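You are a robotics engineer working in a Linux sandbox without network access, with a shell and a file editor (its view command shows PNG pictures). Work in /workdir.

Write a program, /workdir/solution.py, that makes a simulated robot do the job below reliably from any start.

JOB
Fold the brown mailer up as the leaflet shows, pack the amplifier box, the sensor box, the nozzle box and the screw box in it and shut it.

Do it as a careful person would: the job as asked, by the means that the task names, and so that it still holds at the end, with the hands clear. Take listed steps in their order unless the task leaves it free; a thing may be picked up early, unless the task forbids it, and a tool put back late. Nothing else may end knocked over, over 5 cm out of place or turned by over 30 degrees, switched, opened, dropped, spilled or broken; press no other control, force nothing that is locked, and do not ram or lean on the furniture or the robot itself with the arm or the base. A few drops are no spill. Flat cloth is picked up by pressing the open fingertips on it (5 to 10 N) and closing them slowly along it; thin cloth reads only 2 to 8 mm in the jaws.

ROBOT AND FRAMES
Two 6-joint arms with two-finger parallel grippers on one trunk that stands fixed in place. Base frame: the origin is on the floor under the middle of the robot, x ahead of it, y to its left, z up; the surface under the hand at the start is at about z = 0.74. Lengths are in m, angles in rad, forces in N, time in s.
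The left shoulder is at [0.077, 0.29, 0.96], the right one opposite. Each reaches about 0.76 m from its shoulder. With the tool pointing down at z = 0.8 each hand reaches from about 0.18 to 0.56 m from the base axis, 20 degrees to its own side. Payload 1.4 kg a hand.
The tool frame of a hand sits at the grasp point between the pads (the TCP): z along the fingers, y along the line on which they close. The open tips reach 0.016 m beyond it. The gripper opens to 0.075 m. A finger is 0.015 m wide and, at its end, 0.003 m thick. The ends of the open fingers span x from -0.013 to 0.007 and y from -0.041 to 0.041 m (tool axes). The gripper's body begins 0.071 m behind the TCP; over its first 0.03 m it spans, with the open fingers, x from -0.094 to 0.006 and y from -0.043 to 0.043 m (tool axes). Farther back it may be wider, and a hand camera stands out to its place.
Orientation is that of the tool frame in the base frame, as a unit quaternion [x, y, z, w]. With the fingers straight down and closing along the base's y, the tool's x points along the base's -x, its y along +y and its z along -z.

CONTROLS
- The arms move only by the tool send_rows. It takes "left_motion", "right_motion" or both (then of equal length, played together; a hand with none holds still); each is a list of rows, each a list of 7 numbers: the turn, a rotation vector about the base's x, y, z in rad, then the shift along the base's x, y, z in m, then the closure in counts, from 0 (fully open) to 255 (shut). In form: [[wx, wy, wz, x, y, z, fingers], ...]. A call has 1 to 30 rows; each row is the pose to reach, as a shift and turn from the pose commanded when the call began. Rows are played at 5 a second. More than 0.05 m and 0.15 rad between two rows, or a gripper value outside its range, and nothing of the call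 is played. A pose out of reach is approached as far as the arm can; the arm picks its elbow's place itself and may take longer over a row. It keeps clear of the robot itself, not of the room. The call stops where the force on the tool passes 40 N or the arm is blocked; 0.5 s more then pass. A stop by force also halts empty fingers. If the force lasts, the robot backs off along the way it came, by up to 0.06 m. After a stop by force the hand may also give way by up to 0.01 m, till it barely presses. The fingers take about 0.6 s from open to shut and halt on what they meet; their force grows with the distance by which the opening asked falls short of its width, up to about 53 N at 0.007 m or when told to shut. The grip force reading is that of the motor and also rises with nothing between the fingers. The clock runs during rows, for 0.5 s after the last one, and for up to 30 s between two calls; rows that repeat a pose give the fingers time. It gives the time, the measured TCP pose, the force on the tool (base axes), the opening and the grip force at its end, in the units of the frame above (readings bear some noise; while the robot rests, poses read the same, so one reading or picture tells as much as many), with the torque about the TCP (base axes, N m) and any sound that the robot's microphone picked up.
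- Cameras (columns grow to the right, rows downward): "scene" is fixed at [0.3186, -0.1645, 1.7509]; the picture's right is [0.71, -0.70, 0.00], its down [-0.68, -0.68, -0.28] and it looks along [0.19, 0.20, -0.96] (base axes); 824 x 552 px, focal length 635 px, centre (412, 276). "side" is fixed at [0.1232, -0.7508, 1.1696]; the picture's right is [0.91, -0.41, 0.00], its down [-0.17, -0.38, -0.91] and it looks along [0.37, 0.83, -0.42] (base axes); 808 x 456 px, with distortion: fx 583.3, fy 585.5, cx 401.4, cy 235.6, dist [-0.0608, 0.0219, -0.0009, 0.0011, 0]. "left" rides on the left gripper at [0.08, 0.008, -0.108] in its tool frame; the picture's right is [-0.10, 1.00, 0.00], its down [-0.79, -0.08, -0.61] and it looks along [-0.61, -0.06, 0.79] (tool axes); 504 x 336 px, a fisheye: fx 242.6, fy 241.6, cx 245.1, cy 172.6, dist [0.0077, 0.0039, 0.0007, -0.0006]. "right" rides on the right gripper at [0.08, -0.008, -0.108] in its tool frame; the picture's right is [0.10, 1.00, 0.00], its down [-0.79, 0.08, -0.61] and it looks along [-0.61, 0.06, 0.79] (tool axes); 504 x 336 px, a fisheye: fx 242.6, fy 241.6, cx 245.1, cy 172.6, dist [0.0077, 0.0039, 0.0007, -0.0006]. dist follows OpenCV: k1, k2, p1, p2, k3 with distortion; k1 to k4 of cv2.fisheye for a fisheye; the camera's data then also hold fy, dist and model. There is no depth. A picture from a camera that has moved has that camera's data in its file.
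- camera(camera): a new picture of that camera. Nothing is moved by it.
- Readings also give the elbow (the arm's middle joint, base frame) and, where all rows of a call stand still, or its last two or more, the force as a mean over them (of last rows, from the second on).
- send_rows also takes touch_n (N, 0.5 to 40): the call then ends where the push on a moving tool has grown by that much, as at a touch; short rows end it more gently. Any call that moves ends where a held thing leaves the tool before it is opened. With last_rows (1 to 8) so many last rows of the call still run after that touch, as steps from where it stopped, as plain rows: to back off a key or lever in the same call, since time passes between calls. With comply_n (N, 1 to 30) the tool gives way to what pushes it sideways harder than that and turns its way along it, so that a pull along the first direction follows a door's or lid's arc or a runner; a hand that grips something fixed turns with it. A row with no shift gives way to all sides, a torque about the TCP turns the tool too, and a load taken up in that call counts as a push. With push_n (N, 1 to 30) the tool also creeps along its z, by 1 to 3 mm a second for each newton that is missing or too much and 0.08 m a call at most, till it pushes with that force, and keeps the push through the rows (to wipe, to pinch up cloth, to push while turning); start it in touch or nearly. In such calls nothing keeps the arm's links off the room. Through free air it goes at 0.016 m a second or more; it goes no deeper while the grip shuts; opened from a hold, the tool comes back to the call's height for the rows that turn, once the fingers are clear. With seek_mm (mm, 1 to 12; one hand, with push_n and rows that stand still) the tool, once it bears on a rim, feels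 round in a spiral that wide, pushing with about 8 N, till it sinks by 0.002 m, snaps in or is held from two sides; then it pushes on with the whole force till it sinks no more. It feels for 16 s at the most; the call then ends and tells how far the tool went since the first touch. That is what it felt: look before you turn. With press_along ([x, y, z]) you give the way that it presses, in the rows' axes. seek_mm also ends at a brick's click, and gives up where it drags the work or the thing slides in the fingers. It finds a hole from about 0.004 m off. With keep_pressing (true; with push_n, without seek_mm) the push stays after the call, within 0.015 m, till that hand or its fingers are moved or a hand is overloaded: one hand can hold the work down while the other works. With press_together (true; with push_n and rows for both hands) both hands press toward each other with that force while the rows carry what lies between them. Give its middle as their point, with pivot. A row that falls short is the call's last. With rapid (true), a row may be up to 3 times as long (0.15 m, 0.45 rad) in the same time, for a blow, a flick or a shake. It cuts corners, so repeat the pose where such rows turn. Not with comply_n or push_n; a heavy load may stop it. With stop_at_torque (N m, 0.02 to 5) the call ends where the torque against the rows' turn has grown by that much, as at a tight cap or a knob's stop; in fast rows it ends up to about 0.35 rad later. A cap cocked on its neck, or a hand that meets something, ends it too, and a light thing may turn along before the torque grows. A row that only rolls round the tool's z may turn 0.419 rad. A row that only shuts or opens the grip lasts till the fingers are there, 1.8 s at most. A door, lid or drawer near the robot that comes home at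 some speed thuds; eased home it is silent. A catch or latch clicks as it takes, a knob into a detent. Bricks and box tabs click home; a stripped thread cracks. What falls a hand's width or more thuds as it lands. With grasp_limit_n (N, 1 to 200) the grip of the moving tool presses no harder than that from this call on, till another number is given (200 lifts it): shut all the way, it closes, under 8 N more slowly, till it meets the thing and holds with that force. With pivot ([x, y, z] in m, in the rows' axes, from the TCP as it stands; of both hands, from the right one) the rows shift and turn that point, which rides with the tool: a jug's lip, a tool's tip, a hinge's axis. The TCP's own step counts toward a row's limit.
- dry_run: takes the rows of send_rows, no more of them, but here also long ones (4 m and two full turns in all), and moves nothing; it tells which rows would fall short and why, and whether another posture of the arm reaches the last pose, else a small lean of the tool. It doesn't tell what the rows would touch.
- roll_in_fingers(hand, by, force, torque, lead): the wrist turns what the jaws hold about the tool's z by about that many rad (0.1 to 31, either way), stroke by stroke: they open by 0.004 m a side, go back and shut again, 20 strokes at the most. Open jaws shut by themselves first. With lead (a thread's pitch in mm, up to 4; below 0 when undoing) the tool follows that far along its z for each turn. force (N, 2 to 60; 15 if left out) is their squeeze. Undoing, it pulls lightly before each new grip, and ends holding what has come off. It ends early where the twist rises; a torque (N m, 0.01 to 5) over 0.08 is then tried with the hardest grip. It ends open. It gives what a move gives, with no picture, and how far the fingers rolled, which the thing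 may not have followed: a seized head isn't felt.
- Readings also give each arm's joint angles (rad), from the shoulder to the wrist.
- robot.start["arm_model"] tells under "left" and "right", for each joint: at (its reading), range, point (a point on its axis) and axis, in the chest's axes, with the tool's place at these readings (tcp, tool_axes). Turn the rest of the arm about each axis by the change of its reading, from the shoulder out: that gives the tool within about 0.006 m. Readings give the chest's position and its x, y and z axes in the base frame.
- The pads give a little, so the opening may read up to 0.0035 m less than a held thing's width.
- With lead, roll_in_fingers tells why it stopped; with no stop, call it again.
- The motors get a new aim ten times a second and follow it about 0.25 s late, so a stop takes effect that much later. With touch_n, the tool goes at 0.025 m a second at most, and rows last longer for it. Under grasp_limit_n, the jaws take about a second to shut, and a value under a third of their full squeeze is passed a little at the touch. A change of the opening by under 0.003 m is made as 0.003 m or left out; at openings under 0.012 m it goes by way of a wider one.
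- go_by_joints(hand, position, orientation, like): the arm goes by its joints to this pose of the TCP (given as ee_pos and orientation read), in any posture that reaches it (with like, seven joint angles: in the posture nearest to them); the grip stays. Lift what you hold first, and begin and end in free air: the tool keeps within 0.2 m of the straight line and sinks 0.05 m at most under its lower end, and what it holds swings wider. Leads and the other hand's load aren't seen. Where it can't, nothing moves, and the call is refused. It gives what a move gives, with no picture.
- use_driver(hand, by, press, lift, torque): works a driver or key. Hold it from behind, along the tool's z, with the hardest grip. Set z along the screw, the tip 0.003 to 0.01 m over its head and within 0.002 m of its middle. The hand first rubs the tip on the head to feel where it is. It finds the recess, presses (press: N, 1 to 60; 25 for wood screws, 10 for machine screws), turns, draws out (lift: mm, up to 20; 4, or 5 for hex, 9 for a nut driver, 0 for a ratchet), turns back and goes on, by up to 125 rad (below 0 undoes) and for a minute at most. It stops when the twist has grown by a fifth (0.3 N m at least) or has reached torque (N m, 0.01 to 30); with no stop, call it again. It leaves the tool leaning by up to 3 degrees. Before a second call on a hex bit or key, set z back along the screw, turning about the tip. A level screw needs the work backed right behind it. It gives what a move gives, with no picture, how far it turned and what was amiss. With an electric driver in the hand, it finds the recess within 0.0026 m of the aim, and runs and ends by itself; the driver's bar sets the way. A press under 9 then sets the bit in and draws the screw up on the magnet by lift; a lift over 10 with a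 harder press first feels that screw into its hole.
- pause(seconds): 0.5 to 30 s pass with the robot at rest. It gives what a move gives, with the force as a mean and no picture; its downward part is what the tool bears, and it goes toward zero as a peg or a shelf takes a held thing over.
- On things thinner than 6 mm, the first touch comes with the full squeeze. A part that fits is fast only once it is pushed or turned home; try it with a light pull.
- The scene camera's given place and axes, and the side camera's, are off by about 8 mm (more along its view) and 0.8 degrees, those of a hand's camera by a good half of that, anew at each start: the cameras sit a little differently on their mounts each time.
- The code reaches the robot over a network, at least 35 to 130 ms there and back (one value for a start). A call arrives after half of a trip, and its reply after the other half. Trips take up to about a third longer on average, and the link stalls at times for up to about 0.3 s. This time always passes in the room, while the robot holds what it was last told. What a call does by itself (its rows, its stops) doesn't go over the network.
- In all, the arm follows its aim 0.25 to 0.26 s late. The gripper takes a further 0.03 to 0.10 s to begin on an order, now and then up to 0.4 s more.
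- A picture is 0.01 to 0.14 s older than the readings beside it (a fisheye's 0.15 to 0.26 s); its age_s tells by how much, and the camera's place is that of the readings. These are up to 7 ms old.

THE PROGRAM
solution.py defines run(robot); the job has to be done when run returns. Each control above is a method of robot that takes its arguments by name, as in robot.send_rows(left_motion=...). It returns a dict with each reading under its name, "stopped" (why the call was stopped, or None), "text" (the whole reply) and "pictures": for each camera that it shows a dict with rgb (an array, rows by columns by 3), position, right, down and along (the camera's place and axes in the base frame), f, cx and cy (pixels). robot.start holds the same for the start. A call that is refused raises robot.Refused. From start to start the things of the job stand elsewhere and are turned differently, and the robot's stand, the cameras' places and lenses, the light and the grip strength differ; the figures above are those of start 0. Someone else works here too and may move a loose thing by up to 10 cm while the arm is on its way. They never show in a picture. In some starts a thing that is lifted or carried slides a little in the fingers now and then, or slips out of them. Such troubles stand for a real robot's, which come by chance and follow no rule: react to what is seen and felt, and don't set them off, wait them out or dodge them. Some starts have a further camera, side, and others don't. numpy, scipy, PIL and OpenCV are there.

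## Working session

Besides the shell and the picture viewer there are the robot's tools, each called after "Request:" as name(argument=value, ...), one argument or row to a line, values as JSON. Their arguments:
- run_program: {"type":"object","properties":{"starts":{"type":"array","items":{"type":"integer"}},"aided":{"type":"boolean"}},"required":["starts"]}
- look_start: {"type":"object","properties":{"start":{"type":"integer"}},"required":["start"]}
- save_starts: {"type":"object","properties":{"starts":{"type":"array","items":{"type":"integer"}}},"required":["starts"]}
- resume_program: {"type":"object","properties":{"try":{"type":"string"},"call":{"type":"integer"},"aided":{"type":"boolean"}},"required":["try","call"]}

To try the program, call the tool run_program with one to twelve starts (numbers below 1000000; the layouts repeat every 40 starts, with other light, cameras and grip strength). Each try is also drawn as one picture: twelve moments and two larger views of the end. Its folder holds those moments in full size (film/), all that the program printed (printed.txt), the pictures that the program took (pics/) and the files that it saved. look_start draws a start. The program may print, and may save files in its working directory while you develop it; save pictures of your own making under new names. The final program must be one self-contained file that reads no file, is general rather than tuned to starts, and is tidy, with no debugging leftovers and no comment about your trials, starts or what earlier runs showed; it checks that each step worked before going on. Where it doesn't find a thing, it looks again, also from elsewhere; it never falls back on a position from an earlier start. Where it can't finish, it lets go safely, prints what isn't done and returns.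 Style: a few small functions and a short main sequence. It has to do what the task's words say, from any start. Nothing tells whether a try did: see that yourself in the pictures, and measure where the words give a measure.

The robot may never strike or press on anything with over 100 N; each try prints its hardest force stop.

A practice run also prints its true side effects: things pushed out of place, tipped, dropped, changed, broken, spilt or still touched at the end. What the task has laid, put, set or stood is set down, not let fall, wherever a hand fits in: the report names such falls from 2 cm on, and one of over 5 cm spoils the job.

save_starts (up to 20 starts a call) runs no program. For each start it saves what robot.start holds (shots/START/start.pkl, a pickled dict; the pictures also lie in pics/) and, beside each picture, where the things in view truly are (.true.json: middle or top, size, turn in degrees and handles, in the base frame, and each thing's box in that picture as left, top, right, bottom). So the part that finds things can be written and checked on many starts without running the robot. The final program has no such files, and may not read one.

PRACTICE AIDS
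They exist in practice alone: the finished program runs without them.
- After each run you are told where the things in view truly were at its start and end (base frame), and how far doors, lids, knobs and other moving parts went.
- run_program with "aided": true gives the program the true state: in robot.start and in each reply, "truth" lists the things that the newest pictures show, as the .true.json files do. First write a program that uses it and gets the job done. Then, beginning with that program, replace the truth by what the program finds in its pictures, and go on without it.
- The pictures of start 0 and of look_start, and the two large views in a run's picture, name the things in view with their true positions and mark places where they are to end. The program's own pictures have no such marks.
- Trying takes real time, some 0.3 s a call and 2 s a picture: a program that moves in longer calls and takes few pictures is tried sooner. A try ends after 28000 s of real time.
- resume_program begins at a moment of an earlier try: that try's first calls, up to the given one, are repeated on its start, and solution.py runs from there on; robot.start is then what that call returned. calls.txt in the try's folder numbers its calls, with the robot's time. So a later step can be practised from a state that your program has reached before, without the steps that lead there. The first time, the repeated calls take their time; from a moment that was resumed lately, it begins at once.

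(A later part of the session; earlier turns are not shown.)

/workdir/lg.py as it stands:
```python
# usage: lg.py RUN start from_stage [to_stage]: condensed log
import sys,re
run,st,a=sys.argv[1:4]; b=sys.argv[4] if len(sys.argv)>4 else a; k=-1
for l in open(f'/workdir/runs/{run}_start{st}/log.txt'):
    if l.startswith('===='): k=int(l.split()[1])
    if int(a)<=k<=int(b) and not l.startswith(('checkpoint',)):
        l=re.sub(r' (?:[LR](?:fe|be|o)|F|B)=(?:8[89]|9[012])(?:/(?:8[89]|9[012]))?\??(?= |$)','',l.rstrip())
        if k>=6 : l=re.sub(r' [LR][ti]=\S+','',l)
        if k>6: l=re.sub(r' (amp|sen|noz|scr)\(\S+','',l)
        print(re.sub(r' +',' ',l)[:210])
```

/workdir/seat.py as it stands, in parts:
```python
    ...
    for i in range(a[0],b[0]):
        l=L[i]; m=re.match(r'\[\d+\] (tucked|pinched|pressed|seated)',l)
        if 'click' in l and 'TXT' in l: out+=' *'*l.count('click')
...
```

```bash
cd /workdir; for s in 2 15 17 18 22 13; do echo "== $s"; python3 lg.py 109 $s 8 | sed 's/ [LR]w=[0-9?]*//g' | awk '/TROUBLE/{print substr($0,1,20); exit} {print}' | awk '/keep/{k++; if(k>4) next} !/keep/{k=0} {print}' | cut -c1-150 | head -22; done
```

```text
== 2
==== 8 shut t 1119 real 2208
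[428] wrenched: lid=-40 flap=103 | ([0.416, 0.002, 0.741], 0.0, 0)
 left tip [112.2 36. 143. ] goal [110.8 33.2 144.6] F [1. 1.6 5. ] w 2.0 g 57.6 rot 1.2
 right tip [-55. -52.5 43.2] goal [-53.1 -50. 47. ] F [-0.1 -1.2 14.6] w 2.4 g 58.2 rot 0.6
[433] pulled: lid=26 flap=80 | ([0.415, 0.002, 0.741], 1.0, 0)
 left tip [ 23.7 34.5 144. ] goal [ 36.1 28.5 156.1] F [-9.7 3.1 1.3] w 72.8 g 0.5 rot 3.5
 keep [-4 0 0] [ 4.2 -7.1 -3.4]
 keep [-3.2 0. -0.6] [ 2. -5.1 -2.4]
 keep [-2.9 0. -1. ] [-0.1 -2. 4.8]
[437] V: lid=43 flap=76 | ([0.451, -0.007, 0.741], -8.0, 0)
 left tip [-20.2 34. 125.5] goal [-24.2 31.4 123.5] F [ 8.4 -2.5 3.6] w 32.0 g 0.5 rot 0.8
 keep [-3 0 2] [ 7.6 -4.9 -10.8]
 keep [-2. 0. 0.1] [ 5. -4.6 -6.1]
 keep [-2. 0. 0.] [ 2.8 -4.2 1.9]
 keep [-2. 0. 0.3] [ 3.7 -5. 4.7]
[445] in: lid=76 flap=59 | ([0.452, -0.008, 0.741], -8.0, 0)
 left tip [-55.6 33.2 74.8] goal [-56.8 27.4 72.7] F [0.2 0. 4.4] w 35.0 g 0.1 rot 1.1
TROUBLE <function sh
== 15
==== 8 shut t 1093 real 2095
[417] wrenched: lid=-40 flap=102 | ([0.411, -0.004, 0.742], 0.0, 0)
 left tip [116.3 37.9 143.4] goal [113.3 35.1 144.6] F [-1.3 3.7 6.3] w 2.0 g 51.9 rot 0.6
 right tip [-52.6 -48.4 43.9] goal [-51.7 -45.9 47. ] F [ 0. -1.1 15.4] w 2.4 g 52.3 rot 0.7
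[422] pulled: lid=12 flap=94 | ([0.386, -0.011, 0.741], 7.0, 0)
 left tip [ 54.6 34.1 153.9] goal [ 66.4 31.3 156.1] F [-7.7 4.2 4.9] w 73.1 g 1.2 rot 2.4
 keep [-4 0 0] [ -8.9 -3.6 -12.2]
 keep [-5.6 0. -2.2] [-4.3 -0.2 -1.5]
 keep [-6.4 0. -2.5] [10.8 -2.6 15. ]
 keep [-4.4 0. 0.2] [10.4 -2.2 7.7]
[430] V: lid=48 flap=60 | ([0.449, -0.014, 0.741], -5.0, 0)
 left tip [-26.7 38.7 123.1] goal [-23.5 36.7 123.5] F [ 6.3 -1.5 1.3] w 31.6 g 0.5 rot 1.3
 keep [-3 0 2] [ 6.2 -3.6 -7.6]
 keep [-2. 0. 0.6] [ 5. -3.1 -5.9]
 keep [-2. 0. 0.] [ 3.7 -3. 3.8]
 keep [-2. 0. 0.7] [ 4.5 -3.1 2.2]
[438] in: lid=76 flap=59 | ([0.45, -0.014, 0.741], -5.0, 0)
 left tip [-52.6 38. 73.8] goal [-56.2 33.9 72.7] F [0.9 0.2 4.9] w 34.7 g 0.4 rot 1.0
TROUBLE <function sh
== 17
==== 8 shut t 1118 real 2214
[429] wrenched: flap=102 lid=-39 | ([0.412, -0.011, 0.742], 1.0, 0)
 left tip [112.1 35.4 142.6] goal [109.4 31.8 144.6] F [0.5 3.5 6.6] w 2.0 g 59.8 rot 0.9
 right tip [-59.9 -50.5 42.1] goal [-56.1 -48.2 47. ] F [-1.2 -0.9 15.2] w 2.4 g 60.1 rot 1.0
[434] pulled: flap=84 lid=23 | ([0.412, -0.011, 0.741], 1.0, 0)
 left tip [ 22. 34. 143.7] goal [ 33.1 29.3 156.1] F [-12.7 4.2 0.9] w 72.8 g 0.5 rot 3.4
 keep [-4 0 0] [ 5.1 -6.1 -3.8]
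 keep [-3.1 0. -0.7] [ 2.5 -5.6 -0.9]
 keep [-2.6 0. -0.9] [ 0.5 -3.1 3.6]
 keep [-2.5 0. -0.2] [-5.5 -3.2 -0. ]
[439] V: flap=83 lid=39 | ([0.437, -0.017, 0.741], -6.0, 0)
 left tip [-17.4 33.7 128.7] goal [-14.9 30.8 123.5] F [ 3.9 -0.7 3. ] w 33.2 g 1.0 rot 1.0
 keep [-3 0 2] [ 3.6 -6.4 -16.6]
 keep [-2.4 0. 0. ] [ 4.2 -5.2 -10.1]
 keep [-2. 0. 0.] [ 2.2 -3.2 3.8]
 keep [-2. 0. 0.7] [ 3.8 -3.8 1.3]
[447] in: flap=57 lid=79 | ([0.446, -0.021, 0.741], -9.0, 0)
 left tip [-55.3 32. 72.4] goal [-57.4 27.2 72.7] F [-1.7 2.7 4.2] w 36.2 g 0.1 rot 0.7
TROUBLE <function sh
== 18
==== 8 shut t 1024 real 2032
[413] wrenched: lid=-40 flap=102 | ([0.414, -0.004, 0.742], -1.0, 0)
 left tip [113.9 36.7 142.9] goal [111.6 33.3 144.6] F [1.7 1.7 6. ] w 2.1 g 55.3 rot 0.9
 right tip [-52.9 -53.4 41. ] goal [-52.3 -50. 47. ] F [ 0.1 0.3 14.4] w 2.4 g 55.3 rot 0.8
[418] pulled: lid=25 flap=81 | ([0.414, -0.004, 0.741], -1.0, 0)
 left tip [ 23.4 34.3 144.4] goal [ 35.4 29.2 156.1] F [-13.1 6.5 0.7] w 72.9 g 1.0 rot 3.2
 keep [-4 0 0] [-0.2 -5.8 1.1]
 keep [-4. 0. 0.2] [-1.3 -5.2 -0.1]
 keep [-4.3 0. 0.2] [-4.2 -4.4 4.6]
 keep [-5. 0. 1.] [-3.1 -4.3 4.9]
[424] V: lid=25 flap=125 | ([0.425, -0.006, 0.741], -3.0, 0)
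 left tip [ 6.2 32. 127.2] goal [ 4.2 27.5 123.5] F [1.9 0.6 7.6] w 30.4 g 3.7 rot 1.0
 keep [-3 0 2] [-0.1 -2.8 10.6]
 keep [-3. 0. 3.9] [ 0. -3. 8.1]
 keep [-3. 0. 5.4] [-0.2 -3.5 6.9]
 keep [-3. 0. 6.6] [-0.7 -3.3 5.7]
 STOP 433 send_rows stopped in row 2 (left hand): the arm was blocked (hand on something outsid
 keep [-3.5 0. 12. ] [ -5.4 -3. -23.3]
 keep [-4. 0. 7.8] [ -4.3 -3.3 -21.3]
 keep [-4. 0. 4.] [ -2.5 -4.3 -17.3]
 keep [-4. 0. 0.9] [ -1.7 -4.7 -15.3]
[443] in: lid=27 flap=141 | ([0.378, -0.015, 0.741], 1.0, 0)
== 22
==== 8 shut t 1055 real 2089
[411] wrenched: lid=-41 flap=103 | ([0.404, -0.008, 0.741], -2.0, 0)
 left tip [114.4 37. 142.8] goal [113.1 35.6 144.6] F [0.7 1.3 4.2] w 2.2 g 50.2 rot 1.3
 right tip [-52.6 -51.8 41.6] goal [-50.6 -48.1 47. ] F [-1.9 -0.4 15.7] w 2.6 g 50.1 rot 0.9
[416] pulled: lid=23 flap=87 | ([0.404, -0.009, 0.741], -2.0, 0)
 left tip [ 25.6 38. 142.1] goal [ 36.9 32.4 156.1] F [-8.1 1.9 3. ] w 73.0 g 0.7 rot 3.3
 keep [-4 0 0] [ 6.2 -6.5 -4.6]
 keep [-2.9 0. -0.8] [ 5. -6.1 -2.9]
 keep [-2. 0. -1.4] [ 5. -5.6 -3.3]
 keep [-1.1 0. -1.9] [ 1.8 -4.3 2.4]
[426] V: lid=46 flap=73 | ([0.437, -0.015, 0.741], -8.0, 0)
 left tip [-21.6 35.8 121.6] goal [-18.9 31.6 123.5] F [ 1.7 -0.9 4.4] w 30.1 g 0.8 rot 1.3
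 keep [-3 0 2] [ 6.5 -5.8 -12.6]
 keep [-2. 0. 0.] [ 5.5 -5.9 -9.2]
 keep [-2. 0. 0.] [ 3.4 -5. -1. ]
 keep [-2. 0. 0.] [ 3.6 -5.2 2. ]
[434] in: lid=79 flap=59 | ([0.439, -0.015, 0.741], -8.0, 0)
 left tip [-49.1 32.7 72.9] goal [-52.5 27.5 72.7] F [0.5 1. 5.1] w 36.2 g 0.1 rot 1.4
TROUBLE <function sh
== 13
==== 8 shut t 1163 real 2198
[440] wrenched: lid=-40 flap=103 | ([0.467, -0.008, 0.741], 1.0, 0)
 left tip [114.3 34.1 142.9] goal [112.6 32.3 144.6] F [-1.4 1.4 6.4] w 2.2 g 51.6 rot 1.6
 right tip [-54.3 -51.4 42.3] goal [-52.4 -48.8 47. ] F [ 2.2 -1. 14. ] w 2.4 g 52.3 rot 0.6
[445] pulled: lid=14 flap=102 | ([0.458, -0.008, 0.741], 4.0, 0)
 left tip [ 36.5 27.9 142.8] goal [ 46.8 26.7 156.1] F [-3.4 -0.5 3.4] w 72.2 g 0.7 rot 2.9
 keep [-4 0 0] [ 5.8 -4.3 -3.1]
 keep [-3. 0. -0.6] [ 2.5 -4. -0.8]
 keep [-2.5 0. -0.7] [-2.7 -2.9 0. ]
 keep [-3. 0. -0.7] [-6.7 -2.9 0.3]
[451] V: lid=28 flap=122 | ([0.474, -0.007, 0.741], 0.0, 0)
 left tip [ 7.1 29. 126.3] goal [ 9.6 25.1 123.5] F [ 9.9 -4.2 7. ] w 32.1 g 1.2 rot 1.2
 keep [-3 0 2] [-3.5 -2.4 -4. ]
 keep [-3.6 0. 1.3] [-1.9 -2.6 0.5]
 keep [-4. 0. 1.4] [ 3.1 -1.7 3.9]
 keep [-3.4 0. 2.1] [ 4.1 -1.5 4.2]
[459] in: lid=73 flap=113 | ([0.484, -0.009, 0.741], 0.0, 0)
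 left tip [-31.3 27.4 71.1] goal [-32.2 26.5 72.7] F [ 1.4 -1.6 3.2] w 35.2 g 3.0 rot 0.4
[461] shut: lid=92 flap=88 | ([0.47, -0.003, 0.741], 5.0, 0)
 left tip [-43.9 33.1 63.5] goal [-41.8 27.3 68.5] F [-7.3 2.6 11.7] w 62.7 g 0.1 rot 1.9
[465] SEE q0.99 [472. -3.4] 5.3 err [ 2. -0.4] 0.3 lid=90/92? flap=90/88?/92?/92?
[469] SEE-left q0.99 [470.5 -4.7] 4.9 err [ 0.5 -1.7] -0.1 lid=90/92 flap=90/88/92/92
```

```bash
cd /workdir; python3 lg.py 109 18 8 | sed -n '9,50p' | cut -c1-170; ls runs/109_start18 | grep -E "^s4[2-9]"
```

```text
 keep [-4.3 0. 0.2] [-4.2 -4.4 4.6]
 keep [-5. 0. 1.] [-3.1 -4.3 4.9]
 keep [-5.6 0. 1.9] [-2.5 -4.4 3.4]
[424] V: Lw=93 lid=25 flap=125 Rw=80 | ([0.425, -0.006, 0.741], -3.0, 0)
 left tip [ 6.2 32. 127.2] goal [ 4.2 27.5 123.5] F [1.9 0.6 7.6] w 30.4 g 3.7 rot 1.0
 keep [-3 0 2] [-0.1 -2.8 10.6]
 keep [-3. 0. 3.9] [ 0. -3. 8.1]
 keep [-3. 0. 5.4] [-0.2 -3.5 6.9]
 keep [-3. 0. 6.6] [-0.7 -3.3 5.7]
 keep [-3.2 0. 7.6] [-0.5 -2.6 10. ]
 keep [-3.3 0. 9.4] [-0.6 -2.6 8.8]
 keep [-3.4 0. 11. ] [-0.6 -2.8 7.5]
 STOP 433 send_rows stopped in row 2 (left hand): the arm was blocked (hand on something outsid
 keep [-3.5 0. 12. ] [ -5.4 -3. -23.3]
 keep [-4. 0. 7.8] [ -4.3 -3.3 -21.3]
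 keep [-4. 0. 4.] [ -2.5 -4.3 -17.3]
 keep [-4. 0. 0.9] [ -1.7 -4.7 -15.3]
 keep [-4. 0. 0.] [ 0.2 -5.5 2.2]
 keep [-4. 0. 0.4] [ 4. -2.9 13. ]
 keep [-3.2 0. 2.7] [ 1.3 -2.4 8.6]
 keep [-3. 0. 4.3] [ 0.9 -2.4 7.8]
 keep [-2.8 0. 5.7] [ 0.8 -2.4 7.2]
[443] in: Lw=89 lid=27 flap=141 Rw=73 | ([0.378, -0.015, 0.741], 1.0, 0)
 left tip [24.7 38.2 79.2] goal [21.4 35.9 72.7] F [-1.6 2.4 14.7] w 35.7 g 5.4 rot 1.7
[445] shut: Lw=89 lid=-16 flap=100 Rw=73 | ([0.377, -0.016, 0.741], 1.0, 0)
 left tip [37.7 43.8 85. ] goal [-3.2 40.9 68.5] F [ 1.8 2.6 22.3] w 63.3 g 1.5 rot 9.5
[451] SEE q0.62 [305.2 57.6] -4.5 err [ 1.2 -3.4] -0.5 lid=6/-11? flap=58/90? Lw=90/89 Rw=90/73?
[455] SEE-left q0.88 [301.2 56.1] -4.3 err [-2.8 -4.9] -0.3 flap=58/87 Lw=90/89 Rw=90/73
[460] wrenched: B=86 Lw=89 lid=-42 flap=107 Rw=73 | ([0.303, 0.06, 0.742], -5.0, 0)
 left tip [110.8 31.3 142.4] goal [109.2 30.4 144.6] F [0.8 2.6 7.2] w 2.1 g 55.2 rot 0.7
 right tip [-54.3 -56. 42.4] goal [-54.8 -52.7 47. ] F [ 0.2 0.8 11.1] w 2.4 g 54.9 rot 1.0
[465] pulled: Lw=89 lid=-9 flap=88 Rw=73 | ([0.303, 0.06, 0.741], -5.0, 0)
 left tip [ 31.6 34.8 140.7] goal [ 33. 26.4 156.1] F [-4.2 -0.4 -0.5] w 72.0 g 0.0 rot 2.7
 keep [-4 0 0] [ 9.8 -8.6 10.9]
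 keep [-2.2 0. 2. ] [ 6.1 -8.7 -0.1]
 keep [-1.1 0. 1.9] [ 5.6 -7.8 -1.4]
 keep [-0.1 0. 1.7] [ 4.1 -5.6 -6.5]
 keep [0. 0. 0.5] [-1.9 -5.3 1.9]
 keep [-0.3 0. 0.9] [-4.5 -3.8 6.4]
 keep [-1.2 0. 2. ] [-3.8 -3.7 6.2]
 keep [-1.8 0. 3.1] [-3.9 -3.8 5.8]
 keep [-2.5 0. 4.2] [-3.9 -4.1 5.2]
s423_side.jpg
s442_side.jpg
s444_side.jpg
s459_side.jpg
s464_side.jpg
s474_side.jpg
s484_scene.jpg
```

```bash
cd /workdir; sed -i 's/(tucked|pinched|pressed|seated)/(tucked|pinched|pressT)/; s/(-?\\d+\\??)/(-?[\\d.]+\\??)/' seat.py; python3 seat.py 109 | sed 's/ F[0-9.?]* B[0-9.?]*//g; s/ v[0-9]* z[0-9.]*//g' | cut -c1-330
```

```text
2 
   R T 95/67 | P 69/111 * * | 82.9/97.5 o89.6 f23 w9.2 g11
   L T 98/62 | P 69/111 | 72.8/107.4 o89.9 f26 w8.8 g24 * *
6 
   R T 75/18
   R T 92/70 | P 69/111 | 68.7/110.1 o90.4 f26 w9.7 g12 | 70.6/109.5 o90.3 f25 w8.6 g28 STOPR | 69.7/110.4 o90.1 f26 w8.6 g55 | 69.9/110.2 o90.4 f23 w8.6 g35 * *
   L T 98/63 | P 73/107 * * | 87.1/93.3 o89.8 f25 w9.4 g9
7 
   R T 90/74 | P 68/112 | 78.5/101.8 o90.3 f26 w9.1 g19 * *
   L T -/-1? | P -/-1? STOPL | -/-0.7? o--1.2 f19 w8.3 g1 | -/-0.7? o- f17 w7.0 g2 | -/-0.7? o--0.7 f17 w8.2 g2 | -/-0.7? o--1.2 f17 w6.6 g1 | -/-0.7? o--0.4 f15 w7.5 g2 | -/-0.7? o- f16 w9.3 g1 | -/-0.7? o--0.2 f17 w5.6 g1 !
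   L T 107/6 | P 155/11 | 155.8/16.8 o- f17 w7.9 g2 | 155.5/18.8 o- f18 w8.0 g1 | 155.2/20.3 o- f18 w8.3 g0 | 155.1/20.7 o- f18 w6.5 g1 | 155.0/21.5 o- f17 w7.4 g0 | 154.9/21.7 o- f15 w9.0 g1 | 154.7/22.4 o- f14 w6.2 g2 !
   L T 112/11 | P 112?/16 | 111.9?/22.1 o- f20 w9.3 g7 | 111.9?/44.2 o- f18 w7.8 g4 | 111.9?/53.2 o- f15 w8.4 g3 | 111.9?/57.8 o- f16 w7.2 g3 | 111.9?/73.3 o- f17 w7.4 g0 | 111.9?/63.2 o- f14 w8.3 g0 | 111.9?/68.5 o- f15 w5.2 g0 !
   L T 112/67 | P 112?/67 | 112.0?/70.5 o- f18 w7.8 g0 | 112.0?/67.7 o- f17 w7.5 g1 | 112.0?/61.2 o- f18 w8.5 g0 | 112.0?/62.8 o- f19 w6.8 g1 | 112.0?/60.9 o- f19 w7.4 g1 | 112.0?/59.0 o0.9 f18 w8.3 g0 | 112.0?/70.9 o- f20 w5.2 g0 !
11 
   R T 77/16
   R T 98/62 | P 70/110 * * | 86.1/94.3 o89.6 f21 w9.4 g6
   L T 98/62 | P 72/108 * * | 90.7/89.8 o89.8 f24 w9.4 g7
13 
   R T 97/64 | P 70/110 * * | 82.0/98.4 o89.9 f22 w9.2 g8
   L T 98/62 | P 70/110 * * | 84.6/95.9 o90.0 f22 w9.2 g7
15 
   R T 97/64 | P 70/110 * * | 90.6/89.9 o90.1 f25 w9.4 g7
   L T 98/62 | P 70/110 * * | 82.2/98.2 o89.8 f25 w9.4 g9
16 
   R T 73/20
   R T 72/21
   R T 67/88 | P 66/113 | 68.1/111.9 o90.1 f26 w9.1 g5 | 69.3/110.7 o90.0 f26 w8.8 g21 | 69.4/109.2 o89.9 f24 w10.1 g9 | 69.5/110.5 o90.0 f25 w8.8 g16 | 69.6/110.4 o90.0 f24 w9.1 g8 | 69.3/109.5 o89.9 f26 w10.1 g8 | 69.3/110.7 o90.0 f25 w8.8 g35 !
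   R T 36/82 | P 63/117 | 68.9/111.1 o90.1 f24 w9.1 g26 | 76.4/103.8 o89.8 f22 w9.5 g14 * *
   L T 98/63 | P 70/111 * * | 81.0/99.4 o89.9 f19 w9.1 g10
17 
   R T 74/96 | P 69/111 | 77.3/103.0 o89.8 f21 w9.4 g8 * *
   L T 98/62 | P 71/110 * * | 87.0/93.5 o89.9 f24 w9.4 g10
18 
   R T 81/12
   R T 98/60 | P 69/109 * * | 81.5/98.9 o89.8 f23 w9.2 g9
   L T 98/62 | P 69/109 * * | 80.7/99.7 o89.7 f24 w9.2 g10
22 
   R T 78/79 | P 69/111 | 70.1/110.0 o90.1 f24 w9.0 g26 | 70.3/109.8 o90.2 f24 w9.0 g23 | 68.7/109.8 o90.5 f25 w9.9 g24 | 70.8/109.3 o90.3 f25 w9.0 g23 | 70.8/109.3 o90.3 f22 w9.0 g21 * *
   L T 96/66 | P 69/106 | 77.0/103.3 o89.8 f24 w9.0 g19 * *
23 
   R T 98/62 | P 70/110 * * | 81.9/98.5 o89.9 f25 w9.3 g10
   L T 98/62 | P 71/110 * * | 83.1/97.4 o89.6 f23 w9.3 g10
24 
   R T 70/102 | P 66/114 | 69.6/110.4 o90.0 f26 w9.2 g8 | 69.5/110.6 o90.0 f25 w8.8 g20 | 69.5/110.6 o90.0 f24 w9.0 g15 | 69.2/110.8 o90.0 f25 w8.6 g32 | 69.2/110.8 o90.0 f24 w8.8 g24 | 69.7/110.3 o90.0 f24 w9.4 g5 | 69.2/110.9 o90.0 f24 w8.6 g31 !
   R T 21/100
   R T 13/109 | P 61/118 | 68.6/111.4 o90.0 f23 w9.4 g8 | 69.2/110.8 o90.0 f24 w9.2 g24 | 69.6/110.4 o90.0 f23 w9.4 g17 | 69.4/110.7 o90.0 f23 w9.2 g22 | 67.9/112.0 o90.1 f23 w9.2 g22 STOPR | 68.7/109.8 o90.5 f27 w9.7 g23 | 70.8/109.3 o90.3 f26 w8.8 g30 !
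   R T 35/86 STOPR | P 50/126 | 60.2/119.4 o90.4 f22 w8.6 g20 | 71.8/108.4 o89.9 f22 w8.8 g26 * *
   L T 98/62 | P 73/107 * * | 89.5/90.9 o89.6 f24 w9.4 g7
```

```bash
cd /workdir; wc -l src/*.py; cat src/j_close.py
```

```text
  114 src/a_math.py
  251 src/b_arm.py
  137 src/c_vision.py
  187 src/d_calib.py
  109 src/dev.py
   65 src/e_model.py
  239 src/f_look.py
  279 src/g_fold.py
  145 src/h_sides.py
  163 src/i_pack.py
  146 src/j_close.py
  158 src/k_main.py
 1993 total


# ---------------------------------------------------------------- wings, flap and lid

def sideways(mailer, side, inward, forward, yaw=90):
    """The attitude of a hand that comes from one side, with its closing line across the front wall."""
    return mailer.place[:3, :3] @ turn([0, -np.radians(forward), 0]) @ attitude(-yaw * side, inward, -90 * side)


def near_finger(shape, panel, spot, R, side, opening, force):
    """A waypoint on which the finger nearer to the robot pushes a panel on, and into the jaws once it is past upright."""
    push = force * shape.bent({panel: min(shape.angles[panel], 95)}).normal(panel)
    return pose(R, shape.point(panel, *spot) + R[:, 1] * side * opening * MM / 2), opening * MM, push


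def hold_front(hands, mailer, arm):
    T = pose(sideways(mailer, arm.side, 57, 0), apply(mailer.place, MM * np.array([-54, 48 * arm.side, 47])))
    hands.travel({arm: [(above(back_off(T, 130), 60), 0.03), above(back_off(T, 20), 40)]})
    arm.way_out = [SLACK, 0.025, above(back_off(T, 40), 15), above(back_off(T, 150), 40)]
    hands.move({arm: [T, SHUT, T, T, 12 * DOWN]}, speed=0.08)
    check_pinch(arm)


# The lid's angle and the wing's or flap's, the opening, the hand's lean inward and forward, its yaw, and the push.
WING = [(-18, 25, 70, 58, -5, 90, 0), (-18, 55, 63, 58, -5, 90, 1), (-18, 80, 49, 58, -8, 90, 3.5), (-20, 105, 51, 58, -10, 90, 5),
        (-20, 125, 42, 58, -12, 90, 6), (-18, 150, 26, 58, -14, 90, 5), (-16, 178, 2, 58, -14, 90, 2)]
WING_BACK = [(-14, 150, 32, 58, -14, 90, 0), (-16, 110, 62, 58, -10, 90, 0), (-18, 70, 62, 58, -5, 90, 0)]
WRENCH = [(-26, 28, 2), (-32, 55, 4), (-38, 80, 5), (-42, 104, 5)]
FLAP = [(-30, 35, 60, 30, 15, 90, 0), (-5, 60, 70, 30, 12, 90, 2), (6, 74, 75, 30, 4, 90, 4.5), (10, 88, 72, 30, -5, 90, 6)]


def lid_path(mailer, side, panel, spot, rows):
    return [near_finger(mailer.bent({"lid": lid, panel: angle}), panel, spot, sideways(mailer, side, *attitude_), side, opening, force)
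            for lid, angle, opening, *attitude_, force in rows]


def wing_grip(mailer, side, lid, angle):
    shape, wing = mailer.bent({"lid": lid, ("wing", side): angle}), ("wing", side)
    R = shape.frame(wing)[:3, :3] @ turn([0, np.pi / 2, 0]) @ attitude(-90 * side, 55, -90 * side)
    return pose(R, shape.point(wing, 156, 97 * side, 1.5))


def bend_wing(hands, mailer, arm):
    """Pinch a wing and wrench it round, so that it stays about half folded."""
    grip = lambda lid, angle: wing_grip(mailer, arm.side, lid, angle)
    seen = mailer.angles["wing", arm.side]
    first, last = grip(mailer.angles["lid"], min(seen, 60)), grip(-18, 60)
    hands.travel({arm: [(above(back_off(first, 130), 20), OPEN), back_off(first, 60)]})
    hands.move({arm: [first, 0.03, SHUT, first, *[grip(-18, angle) for angle in (20, 45, 70, 92, 112) if angle > seen]]})
    dbg(hands, 'wrenched', ('side', arm.name))
    hands.move({arm: [grip(-18, 85), last, 0.045, back_off(last, 75)]})


def flatten_wing(hands, mailer, arm):
    """Pinch a half folded wing flat on the lid, from where it springs back to a right angle."""
    side = arm.side
    path, back = (lid_path(mailer, side, ("wing", side), (168, 118 * side), rows) for rows in (WING, WING_BACK))
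    first, last = path[0][0], back[-1][0]
    hands.travel({arm: [(back_off(first, 50), 0.07)]})
    hands.move({arm: path}, speed=0.08)
    dbg(hands, 'flat')
    pinched = arm.grip > 3 and np.linalg.norm((arm.true_pose() - arm.goal)[:3, 3] @ arm.goal[:3, 1]) < 0.015
    hands.move({arm: back + [back_off(last, 60), above(back_off(last, 130), 40)]})
    check(pinched, "the wing was not between the fingers")


def squared(mailer):
    """The mailer with upright walls and the lid's slope as it was seen."""
    return mailer.bent({"front": 90, "back": 90, "lid": mailer.angles["back"] + mailer.angles["lid"] - 90})


def fold_wing(hands, mailer, arm):
    mailer, holder = squared(mailer), hands.other(arm)
    hold_front(hands, mailer, holder)
    bend_wing(hands, mailer, arm)
    flatten_wing(hands, mailer, arm)
    leave(hands, holder)


def bend_flap(hands, mailer, arm):
    """Pinch the tuck flap and wrench it round, so that it stays about half folded."""
    def grip(lid, flap, force=0):
        shape, R = mailer.bent({"lid": lid, "flap": flap}), sideways(mailer, arm.side, np.interp(flap, [28, 104], [40, 30]), np.clip(lid + flap, 7, 62))
        return pose(R, shape.point("flap", 232, 33 * arm.side, 1.5)), -force * shape.normal("lid")

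    first, last = grip(mailer.angles["lid"], mailer.angles["flap"])[0], grip(-32, 60)[0]
    hands.travel({arm: [(above(back_off(first, 90), 10), OPEN), back_off(first, 60)]})
    hands.move({arm: [first, 0.03, SHUT, *[grip(*row) for row in WRENCH]]})
    dbg(hands, 'wrenched')
    check_pinch(arm)
    hands.move({arm: [(last, SLACK), 0.05, back_off(last, 70)]})


def v_grip(mailer, side, lid, flap):
    """The pose and opening with which the fingertips hold lid and flap in a V, and the lid's frame."""
    shape, R = mailer.bent({"lid": lid, "flap": flap}), sideways(mailer, side, 30, 0.8 * (lid - 29))
    tip, across = shape.point("flap", 254, 30 * side), side * R[:, 1]
    opening = (shape.point("lid", 217, 0) - tip) @ shape.normal("lid") / (across @ shape.normal("lid"))
    return pose(R, tip + across * opening / 2 - 0.004 * R[:, 0]), opening, shape.frame("lid")


def form_v(hands, mailer, arm):
    """Pull the flap down and pinch it against the lid, in a V so narrow that it cannot slip out."""
    path = lid_path(mailer, arm.side, "flap", (254, 30 * arm.side), FLAP)
    hands.travel({arm: [(above(path[0][0], 45), 0.06)]})
    hands.move({arm: path}, speed=0.08)
    dbg(hands, 'pulled')
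    steps = [v_grip(mailer, arm.side, *angles) for angles in ((15, 104), (19, 120), (22, 136))]
    keep_up(hands, arm, steps, (-4, 0, 0), (-11, 0, -3), (0, 0, 10))
    dbg(hands, 'V')
    hands.move({arm: [along(steps[-1][2], -3, 0, 3)]})


def push_down_path(mailer, side):
    """The path on which the finger on the flap lets go and the other one pushes the lid shut."""
    path = []
    for lid, opening, forward, force in ((71, 43, 22, 4), (73, 56, 2, 5), (82, 62, -12, 6), (90, 62, -14, 8), (90, 62, -14, 12)):
        shape, R = mailer.bent({"lid": lid}), sideways(mailer, side, 25, forward)
        finger = shape.point("lid", 178, 30 * side)
        path.append((pose(R, finger - R[:, 1] * side * opening * MM / 2), opening * MM, force * shape.normal("lid")))
    return path


def shut_lid(hands, mailer, arm):
    """Swing the lid down with its flap held in, till that is behind the front wall."""
    mailer, holder = squared(mailer), hands.other(arm)
    hold_front(hands, mailer, holder)
    bend_flap(hands, mailer, arm)
    leave(hands, holder)
    form_v(hands, mailer, arm)
    swing = [v_grip(mailer, arm.side, lid, 135) for lid in range(30, 71, 10)]
    keep_up(hands, arm, swing, (-3, 0, 2), (-4, 0, 0), (-2, 0, 12))
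    dbg(hands, 'in')
    check(arm.grip > 1, "lid and flap are not between the fingers")
    hands.move({arm: push_down_path(mailer, arm.side)}, speed=0.05)
    dbg(hands, 'shut')
    hands.pause(10)
    hands.move({arm: [SLACK, above(arm.goal, 10)]}, speed=0.03)


def press_lid(hands, mailer, arm):
    T = at(mailer.place, -30, 0, 61, -90 * arm.side, 20, -90 * arm.side)
    follow(hands, {arm: press_path(T, 12 * DOWN)}, 0.05)
    dbg(hands, 'pressed')
    hands.pause(10)
    hands.move({arm: [SLACK, above(T, 10)]}, speed=0.03)
```

```bash
cd /workdir; cat src/k_main.py; cat mk.py; cat exp.py
```

```text
# ---------------------------------------------------------------- the job

def pair(name, degrees):
    return {(name, side): degrees for side in (1, -1)}


def ears(side, front=90, back=90):
    return {("front ear", side): front, ("back ear", side): back}


def side_wall(side, outer=90, top=90, inner=90):
    return {("outer", side): outer, ("top", side): top, ("inner", side): inner}


FLAT = {}
BACK_UP = {"back": 95, "lid": -23} | pair("back ear", -44)
WALLS_UP = BACK_UP | {"front": 97} | pair("front ear", -44)
EARS_IN = {"front": 90, "back": 90, "lid": -22} | ears(1) | ears(-1)
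OPEN_BOX = EARS_IN | side_wall(1) | side_wall(-1)
WINGS_IN = OPEN_BOX | pair("wing", 90)


def work(hands, eye, mailer, step, arguments, shapes, upright=False, from_side=False, tolerance=28):
    """Do a step till the mailer is seen in the first of these shapes. The others are those
    that it may have if the step fails; the last is the one that it had before."""
    folded = [name for name, angle in shapes[0].items() if angle - shapes[-1].get(name, 0) > 30]
    for _ in range(4):
        if upright:
            mailer = lay_upright(hands, eye, mailer, shapes[::-1])
        done = attempt(hands, step, mailer, *arguments)
        mailer = eye.mailer(mailer.place, *shapes, from_side=from_side)
        if done and all(mailer.angles[name] > shapes[0][name] - tolerance for name in folded):
            return mailer
    raise Failed("it does not stay folded")


def make_room(hands, eye, mailer):
    """Set aside the boxes that lie where the mailer is folded."""
    zones, moved = busy_zones(mailer.place, *eye.places), set()
    for _ in range(12):
        boxes = eye.boxes(SLOTS)
        check(len(boxes) == len(SLOTS), "not all boxes were found")
        names = [name for name in in_the_way(hands, zones, boxes) if name not in moved or room(zones, boxes[name][:2, 3]) < 0]
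        if not names:
            return eye.mailer(mailer.place, FLAT)
        name, box = names[0], boxes[names[0]]
        for_other_hand = eye.places[1][0, 3] + 0.03, -0.08 * np.sign(box[1, 3])
        if set_aside(hands, eye, name, box, parking_places(eye, zones, name, boxes) + [for_other_hand]):
            moved.add(name)
    raise Failed("the boxes are still in the way")


def lay_sideways(hands, eye, mailer):
    """Drag the blank to its first work place, turning it by 50 degrees at a time."""
    place = eye.places[0]
    for _ in range(12):
        if np.less(gap(mailer.place, place), [0.018, 0.08]).all():
            return mailer
        goal = between(mailer.place, place, min(1, np.radians(50) / (gap(mailer.place, place)[1] + 1e-9)))
        attempt(hands, stroke, mailer.place, goal, eye.table[0][0] + 0.02)
        mailer = eye.mailer(between(mailer.place, goal, 0.66), FLAT)
    raise Failed("the blank does not follow the fingers")


def lay_upright(hands, eye, mailer, shapes):
    """Carry the mailer to its second work place, unless it lies there."""
    place = eye.places[1]
    for _ in range(4):
        if np.less(gap(mailer.place, place), [0.03, 0.2]).all():
            return mailer
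        done = attempt(hands, carry, mailer, place, lid_and_front_hand(hands, mailer)[0])
        mailer = eye.mailer(place if done else mailer.place, *shapes)
    raise Failed("the mailer could not be carried")


def raise_back(hands, eye, mailer):
    return work(hands, eye, mailer, fold_back, [], [BACK_UP, {"back": 35, "lid": 10}, FLAT])


def raise_front(hands, eye, mailer):
    shapes = [WALLS_UP, BACK_UP | {"front": 40}, BACK_UP]
    mailer = work(hands, eye, mailer, start_front, [], shapes[1:], tolerance=17)
    return work(hands, eye, mailer, fold_front, [], shapes)


def turn_ears_in(hands, eye, mailer):
    before = WALLS_UP | {"front": 82, "back": 82}
    mailer = lay_upright(hands, eye, mailer, [WALLS_UP])
    for arm in hands.both:
        shapes = [before | ears(arm.side, *angles) for angles in product((90, -44), repeat=2)]
        mailer, before = work(hands, eye, mailer, fold_ears, [arm], shapes, upright=True), shapes[0]
    return mailer


def roll_sides(hands, eye, mailer):
    before = EARS_IN
    for arm in (hands.right, hands.left):
        shapes = [before | side_wall(arm.side, *angles) for angles in ((90, 90, 90), (45, 45, 20), (12, 4, 12))]
        mailer, before = work(hands, eye, mailer, roll_side, [arm, hands.clicks], shapes, upright=True), shapes[0]
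    return mailer


def pack_box(hands, eye, mailer, name):
    put = False
    for _ in range(5):
        box = eye.boxes([name], 0.7 if put else 0.6).get(name)
        check(put or box is not None, f"the {name} box was not found")
        if box is None or within(rectangle(mailer.place, -54, 54, 90), box[:2, 3]) > 0:
            return mailer
        put = stow(hands, eye, mailer, name, box)
        mailer = eye.mailer(mailer.place, OPEN_BOX, OPEN_BOX | {"lid": 5})
        if eye.packed(mailer, name):
            return mailer
    raise Failed(f"the {name} box could not be put in")


def pack(hands, eye, mailer):
    mailer = lay_upright(hands, eye, mailer, [OPEN_BOX])
    for name in SLOTS:
        mailer = pack_box(hands, eye, mailer, name)
    return mailer


def turn_wings_in(hands, eye, mailer):
    before = OPEN_BOX
    for arm in (hands.right, hands.left):
        shapes = [before | {("wing", arm.side): angle} for angle in (90, 50, 0)]
        mailer, before = work(hands, eye, mailer, fold_wing, [arm], shapes, tolerance=16), shapes[0]
    return mailer


def shut(hands, eye, mailer):
    shapes = [WINGS_IN | {"lid": lid, "flap": flap} for lid, flap in ((90, 90), (77, 99), (48, 58), (15, 58), (-20, 58), (-22, 0))]
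    mailer = work(hands, eye, mailer, shut_lid, [hands.left], shapes, from_side=True, tolerance=22)
    return work(hands, eye, mailer, press_lid, [hands.left], shapes, from_side=True, tolerance=5)


STEPS = {"making room": make_room, "turning the blank": lay_sideways, "the back wall": raise_back,
         "the front wall": raise_front, "the ears": turn_ears_in, "the side walls": roll_sides,
         "packing the boxes": pack, "the lid's wings": turn_wings_in, "shutting the lid": shut}


def run(robot):
    hands, undone = Hands(robot), dict(STEPS)
    try:
        view, blank = calibrate(hands)
        eye, mailer = Eye(hands, view, blank), Mailer(blank)
        for name, step in STEPS.items():
            mailer = step(hands, eye, mailer)
            del undone[name]
        print("The mailer is folded, packed and shut.")
    except Failed as trouble:
        with suppress(Failed):
            draw_back(hands)
            park(hands)
        print(f"Gave up: {trouble}. Not done: {', '.join(undone)}.")
# usage: mk.py exp.py [checkpoint.pkl ...]
import sys,glob,base64,zlib,pickle
s=''.join(open(f).read() for f in sorted(glob.glob('/workdir/src/[a-z]_*.py')))
open('/workdir/lib.py','w').write(s+open('/workdir/src/dev.py').read())
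if len(sys.argv)>1:
    s+=open('/workdir/src/dev.py').read()
    if len(sys.argv)>2:
        bs=[open(f,'rb').read() for f in sys.argv[2:]]
        s+=f"CKPT={[base64.b64encode(zlib.compress(b)) for b in bs]!r}\n"; print('resume at call',[pickle.loads(b)['n'] for b in bs])
    s+=open(sys.argv[1]).read(); compile(s,'s','exec'); open('/workdir/solution.py','w').write(s)
import traceback,time
UNTIL=99
def run(robot):
    t0=time.time(); k=-1; steps=list(STEPS.values())
    try:
        if 'CKPT' in globals():
            H,X=load(robot); eye,m,first=X['eye'],X['m'],min(8,X['stage'])
        else:
            H=Hands(Spy(robot)); view,blank=calibrate(H); eye=Eye(H,view,blank); m=Mailer(blank); first=0
            print('table',eye.table[0]/MM)
        for k in range(first,min(UNTIL,len(steps))):
            save(H,str(k),eye=eye,m=m,stage=k); print('====',k,steps[k].__name__,'t %.0f real %.0f'%(H.robot.time,time.time()-t0))
            m=steps[k](H,eye,m)
        save(H,str(k+1),eye=eye,m=m,stage=k+1); say('END',re.sub(r' [LR]\w+=\S+','',LOG[-2])[:200])
    except Exception as e:
        print(traceback.format_exc()); say('FAILED',k,repr(e)[:200])
    finally:
        flush(); say('real %.0f'%(time.time()-t0),'troubles',[l[18:].split(' at ')[0]+':'+l.split('>')[-1][:60] for l in LOG if l.startswith('TROUBLE')])
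```

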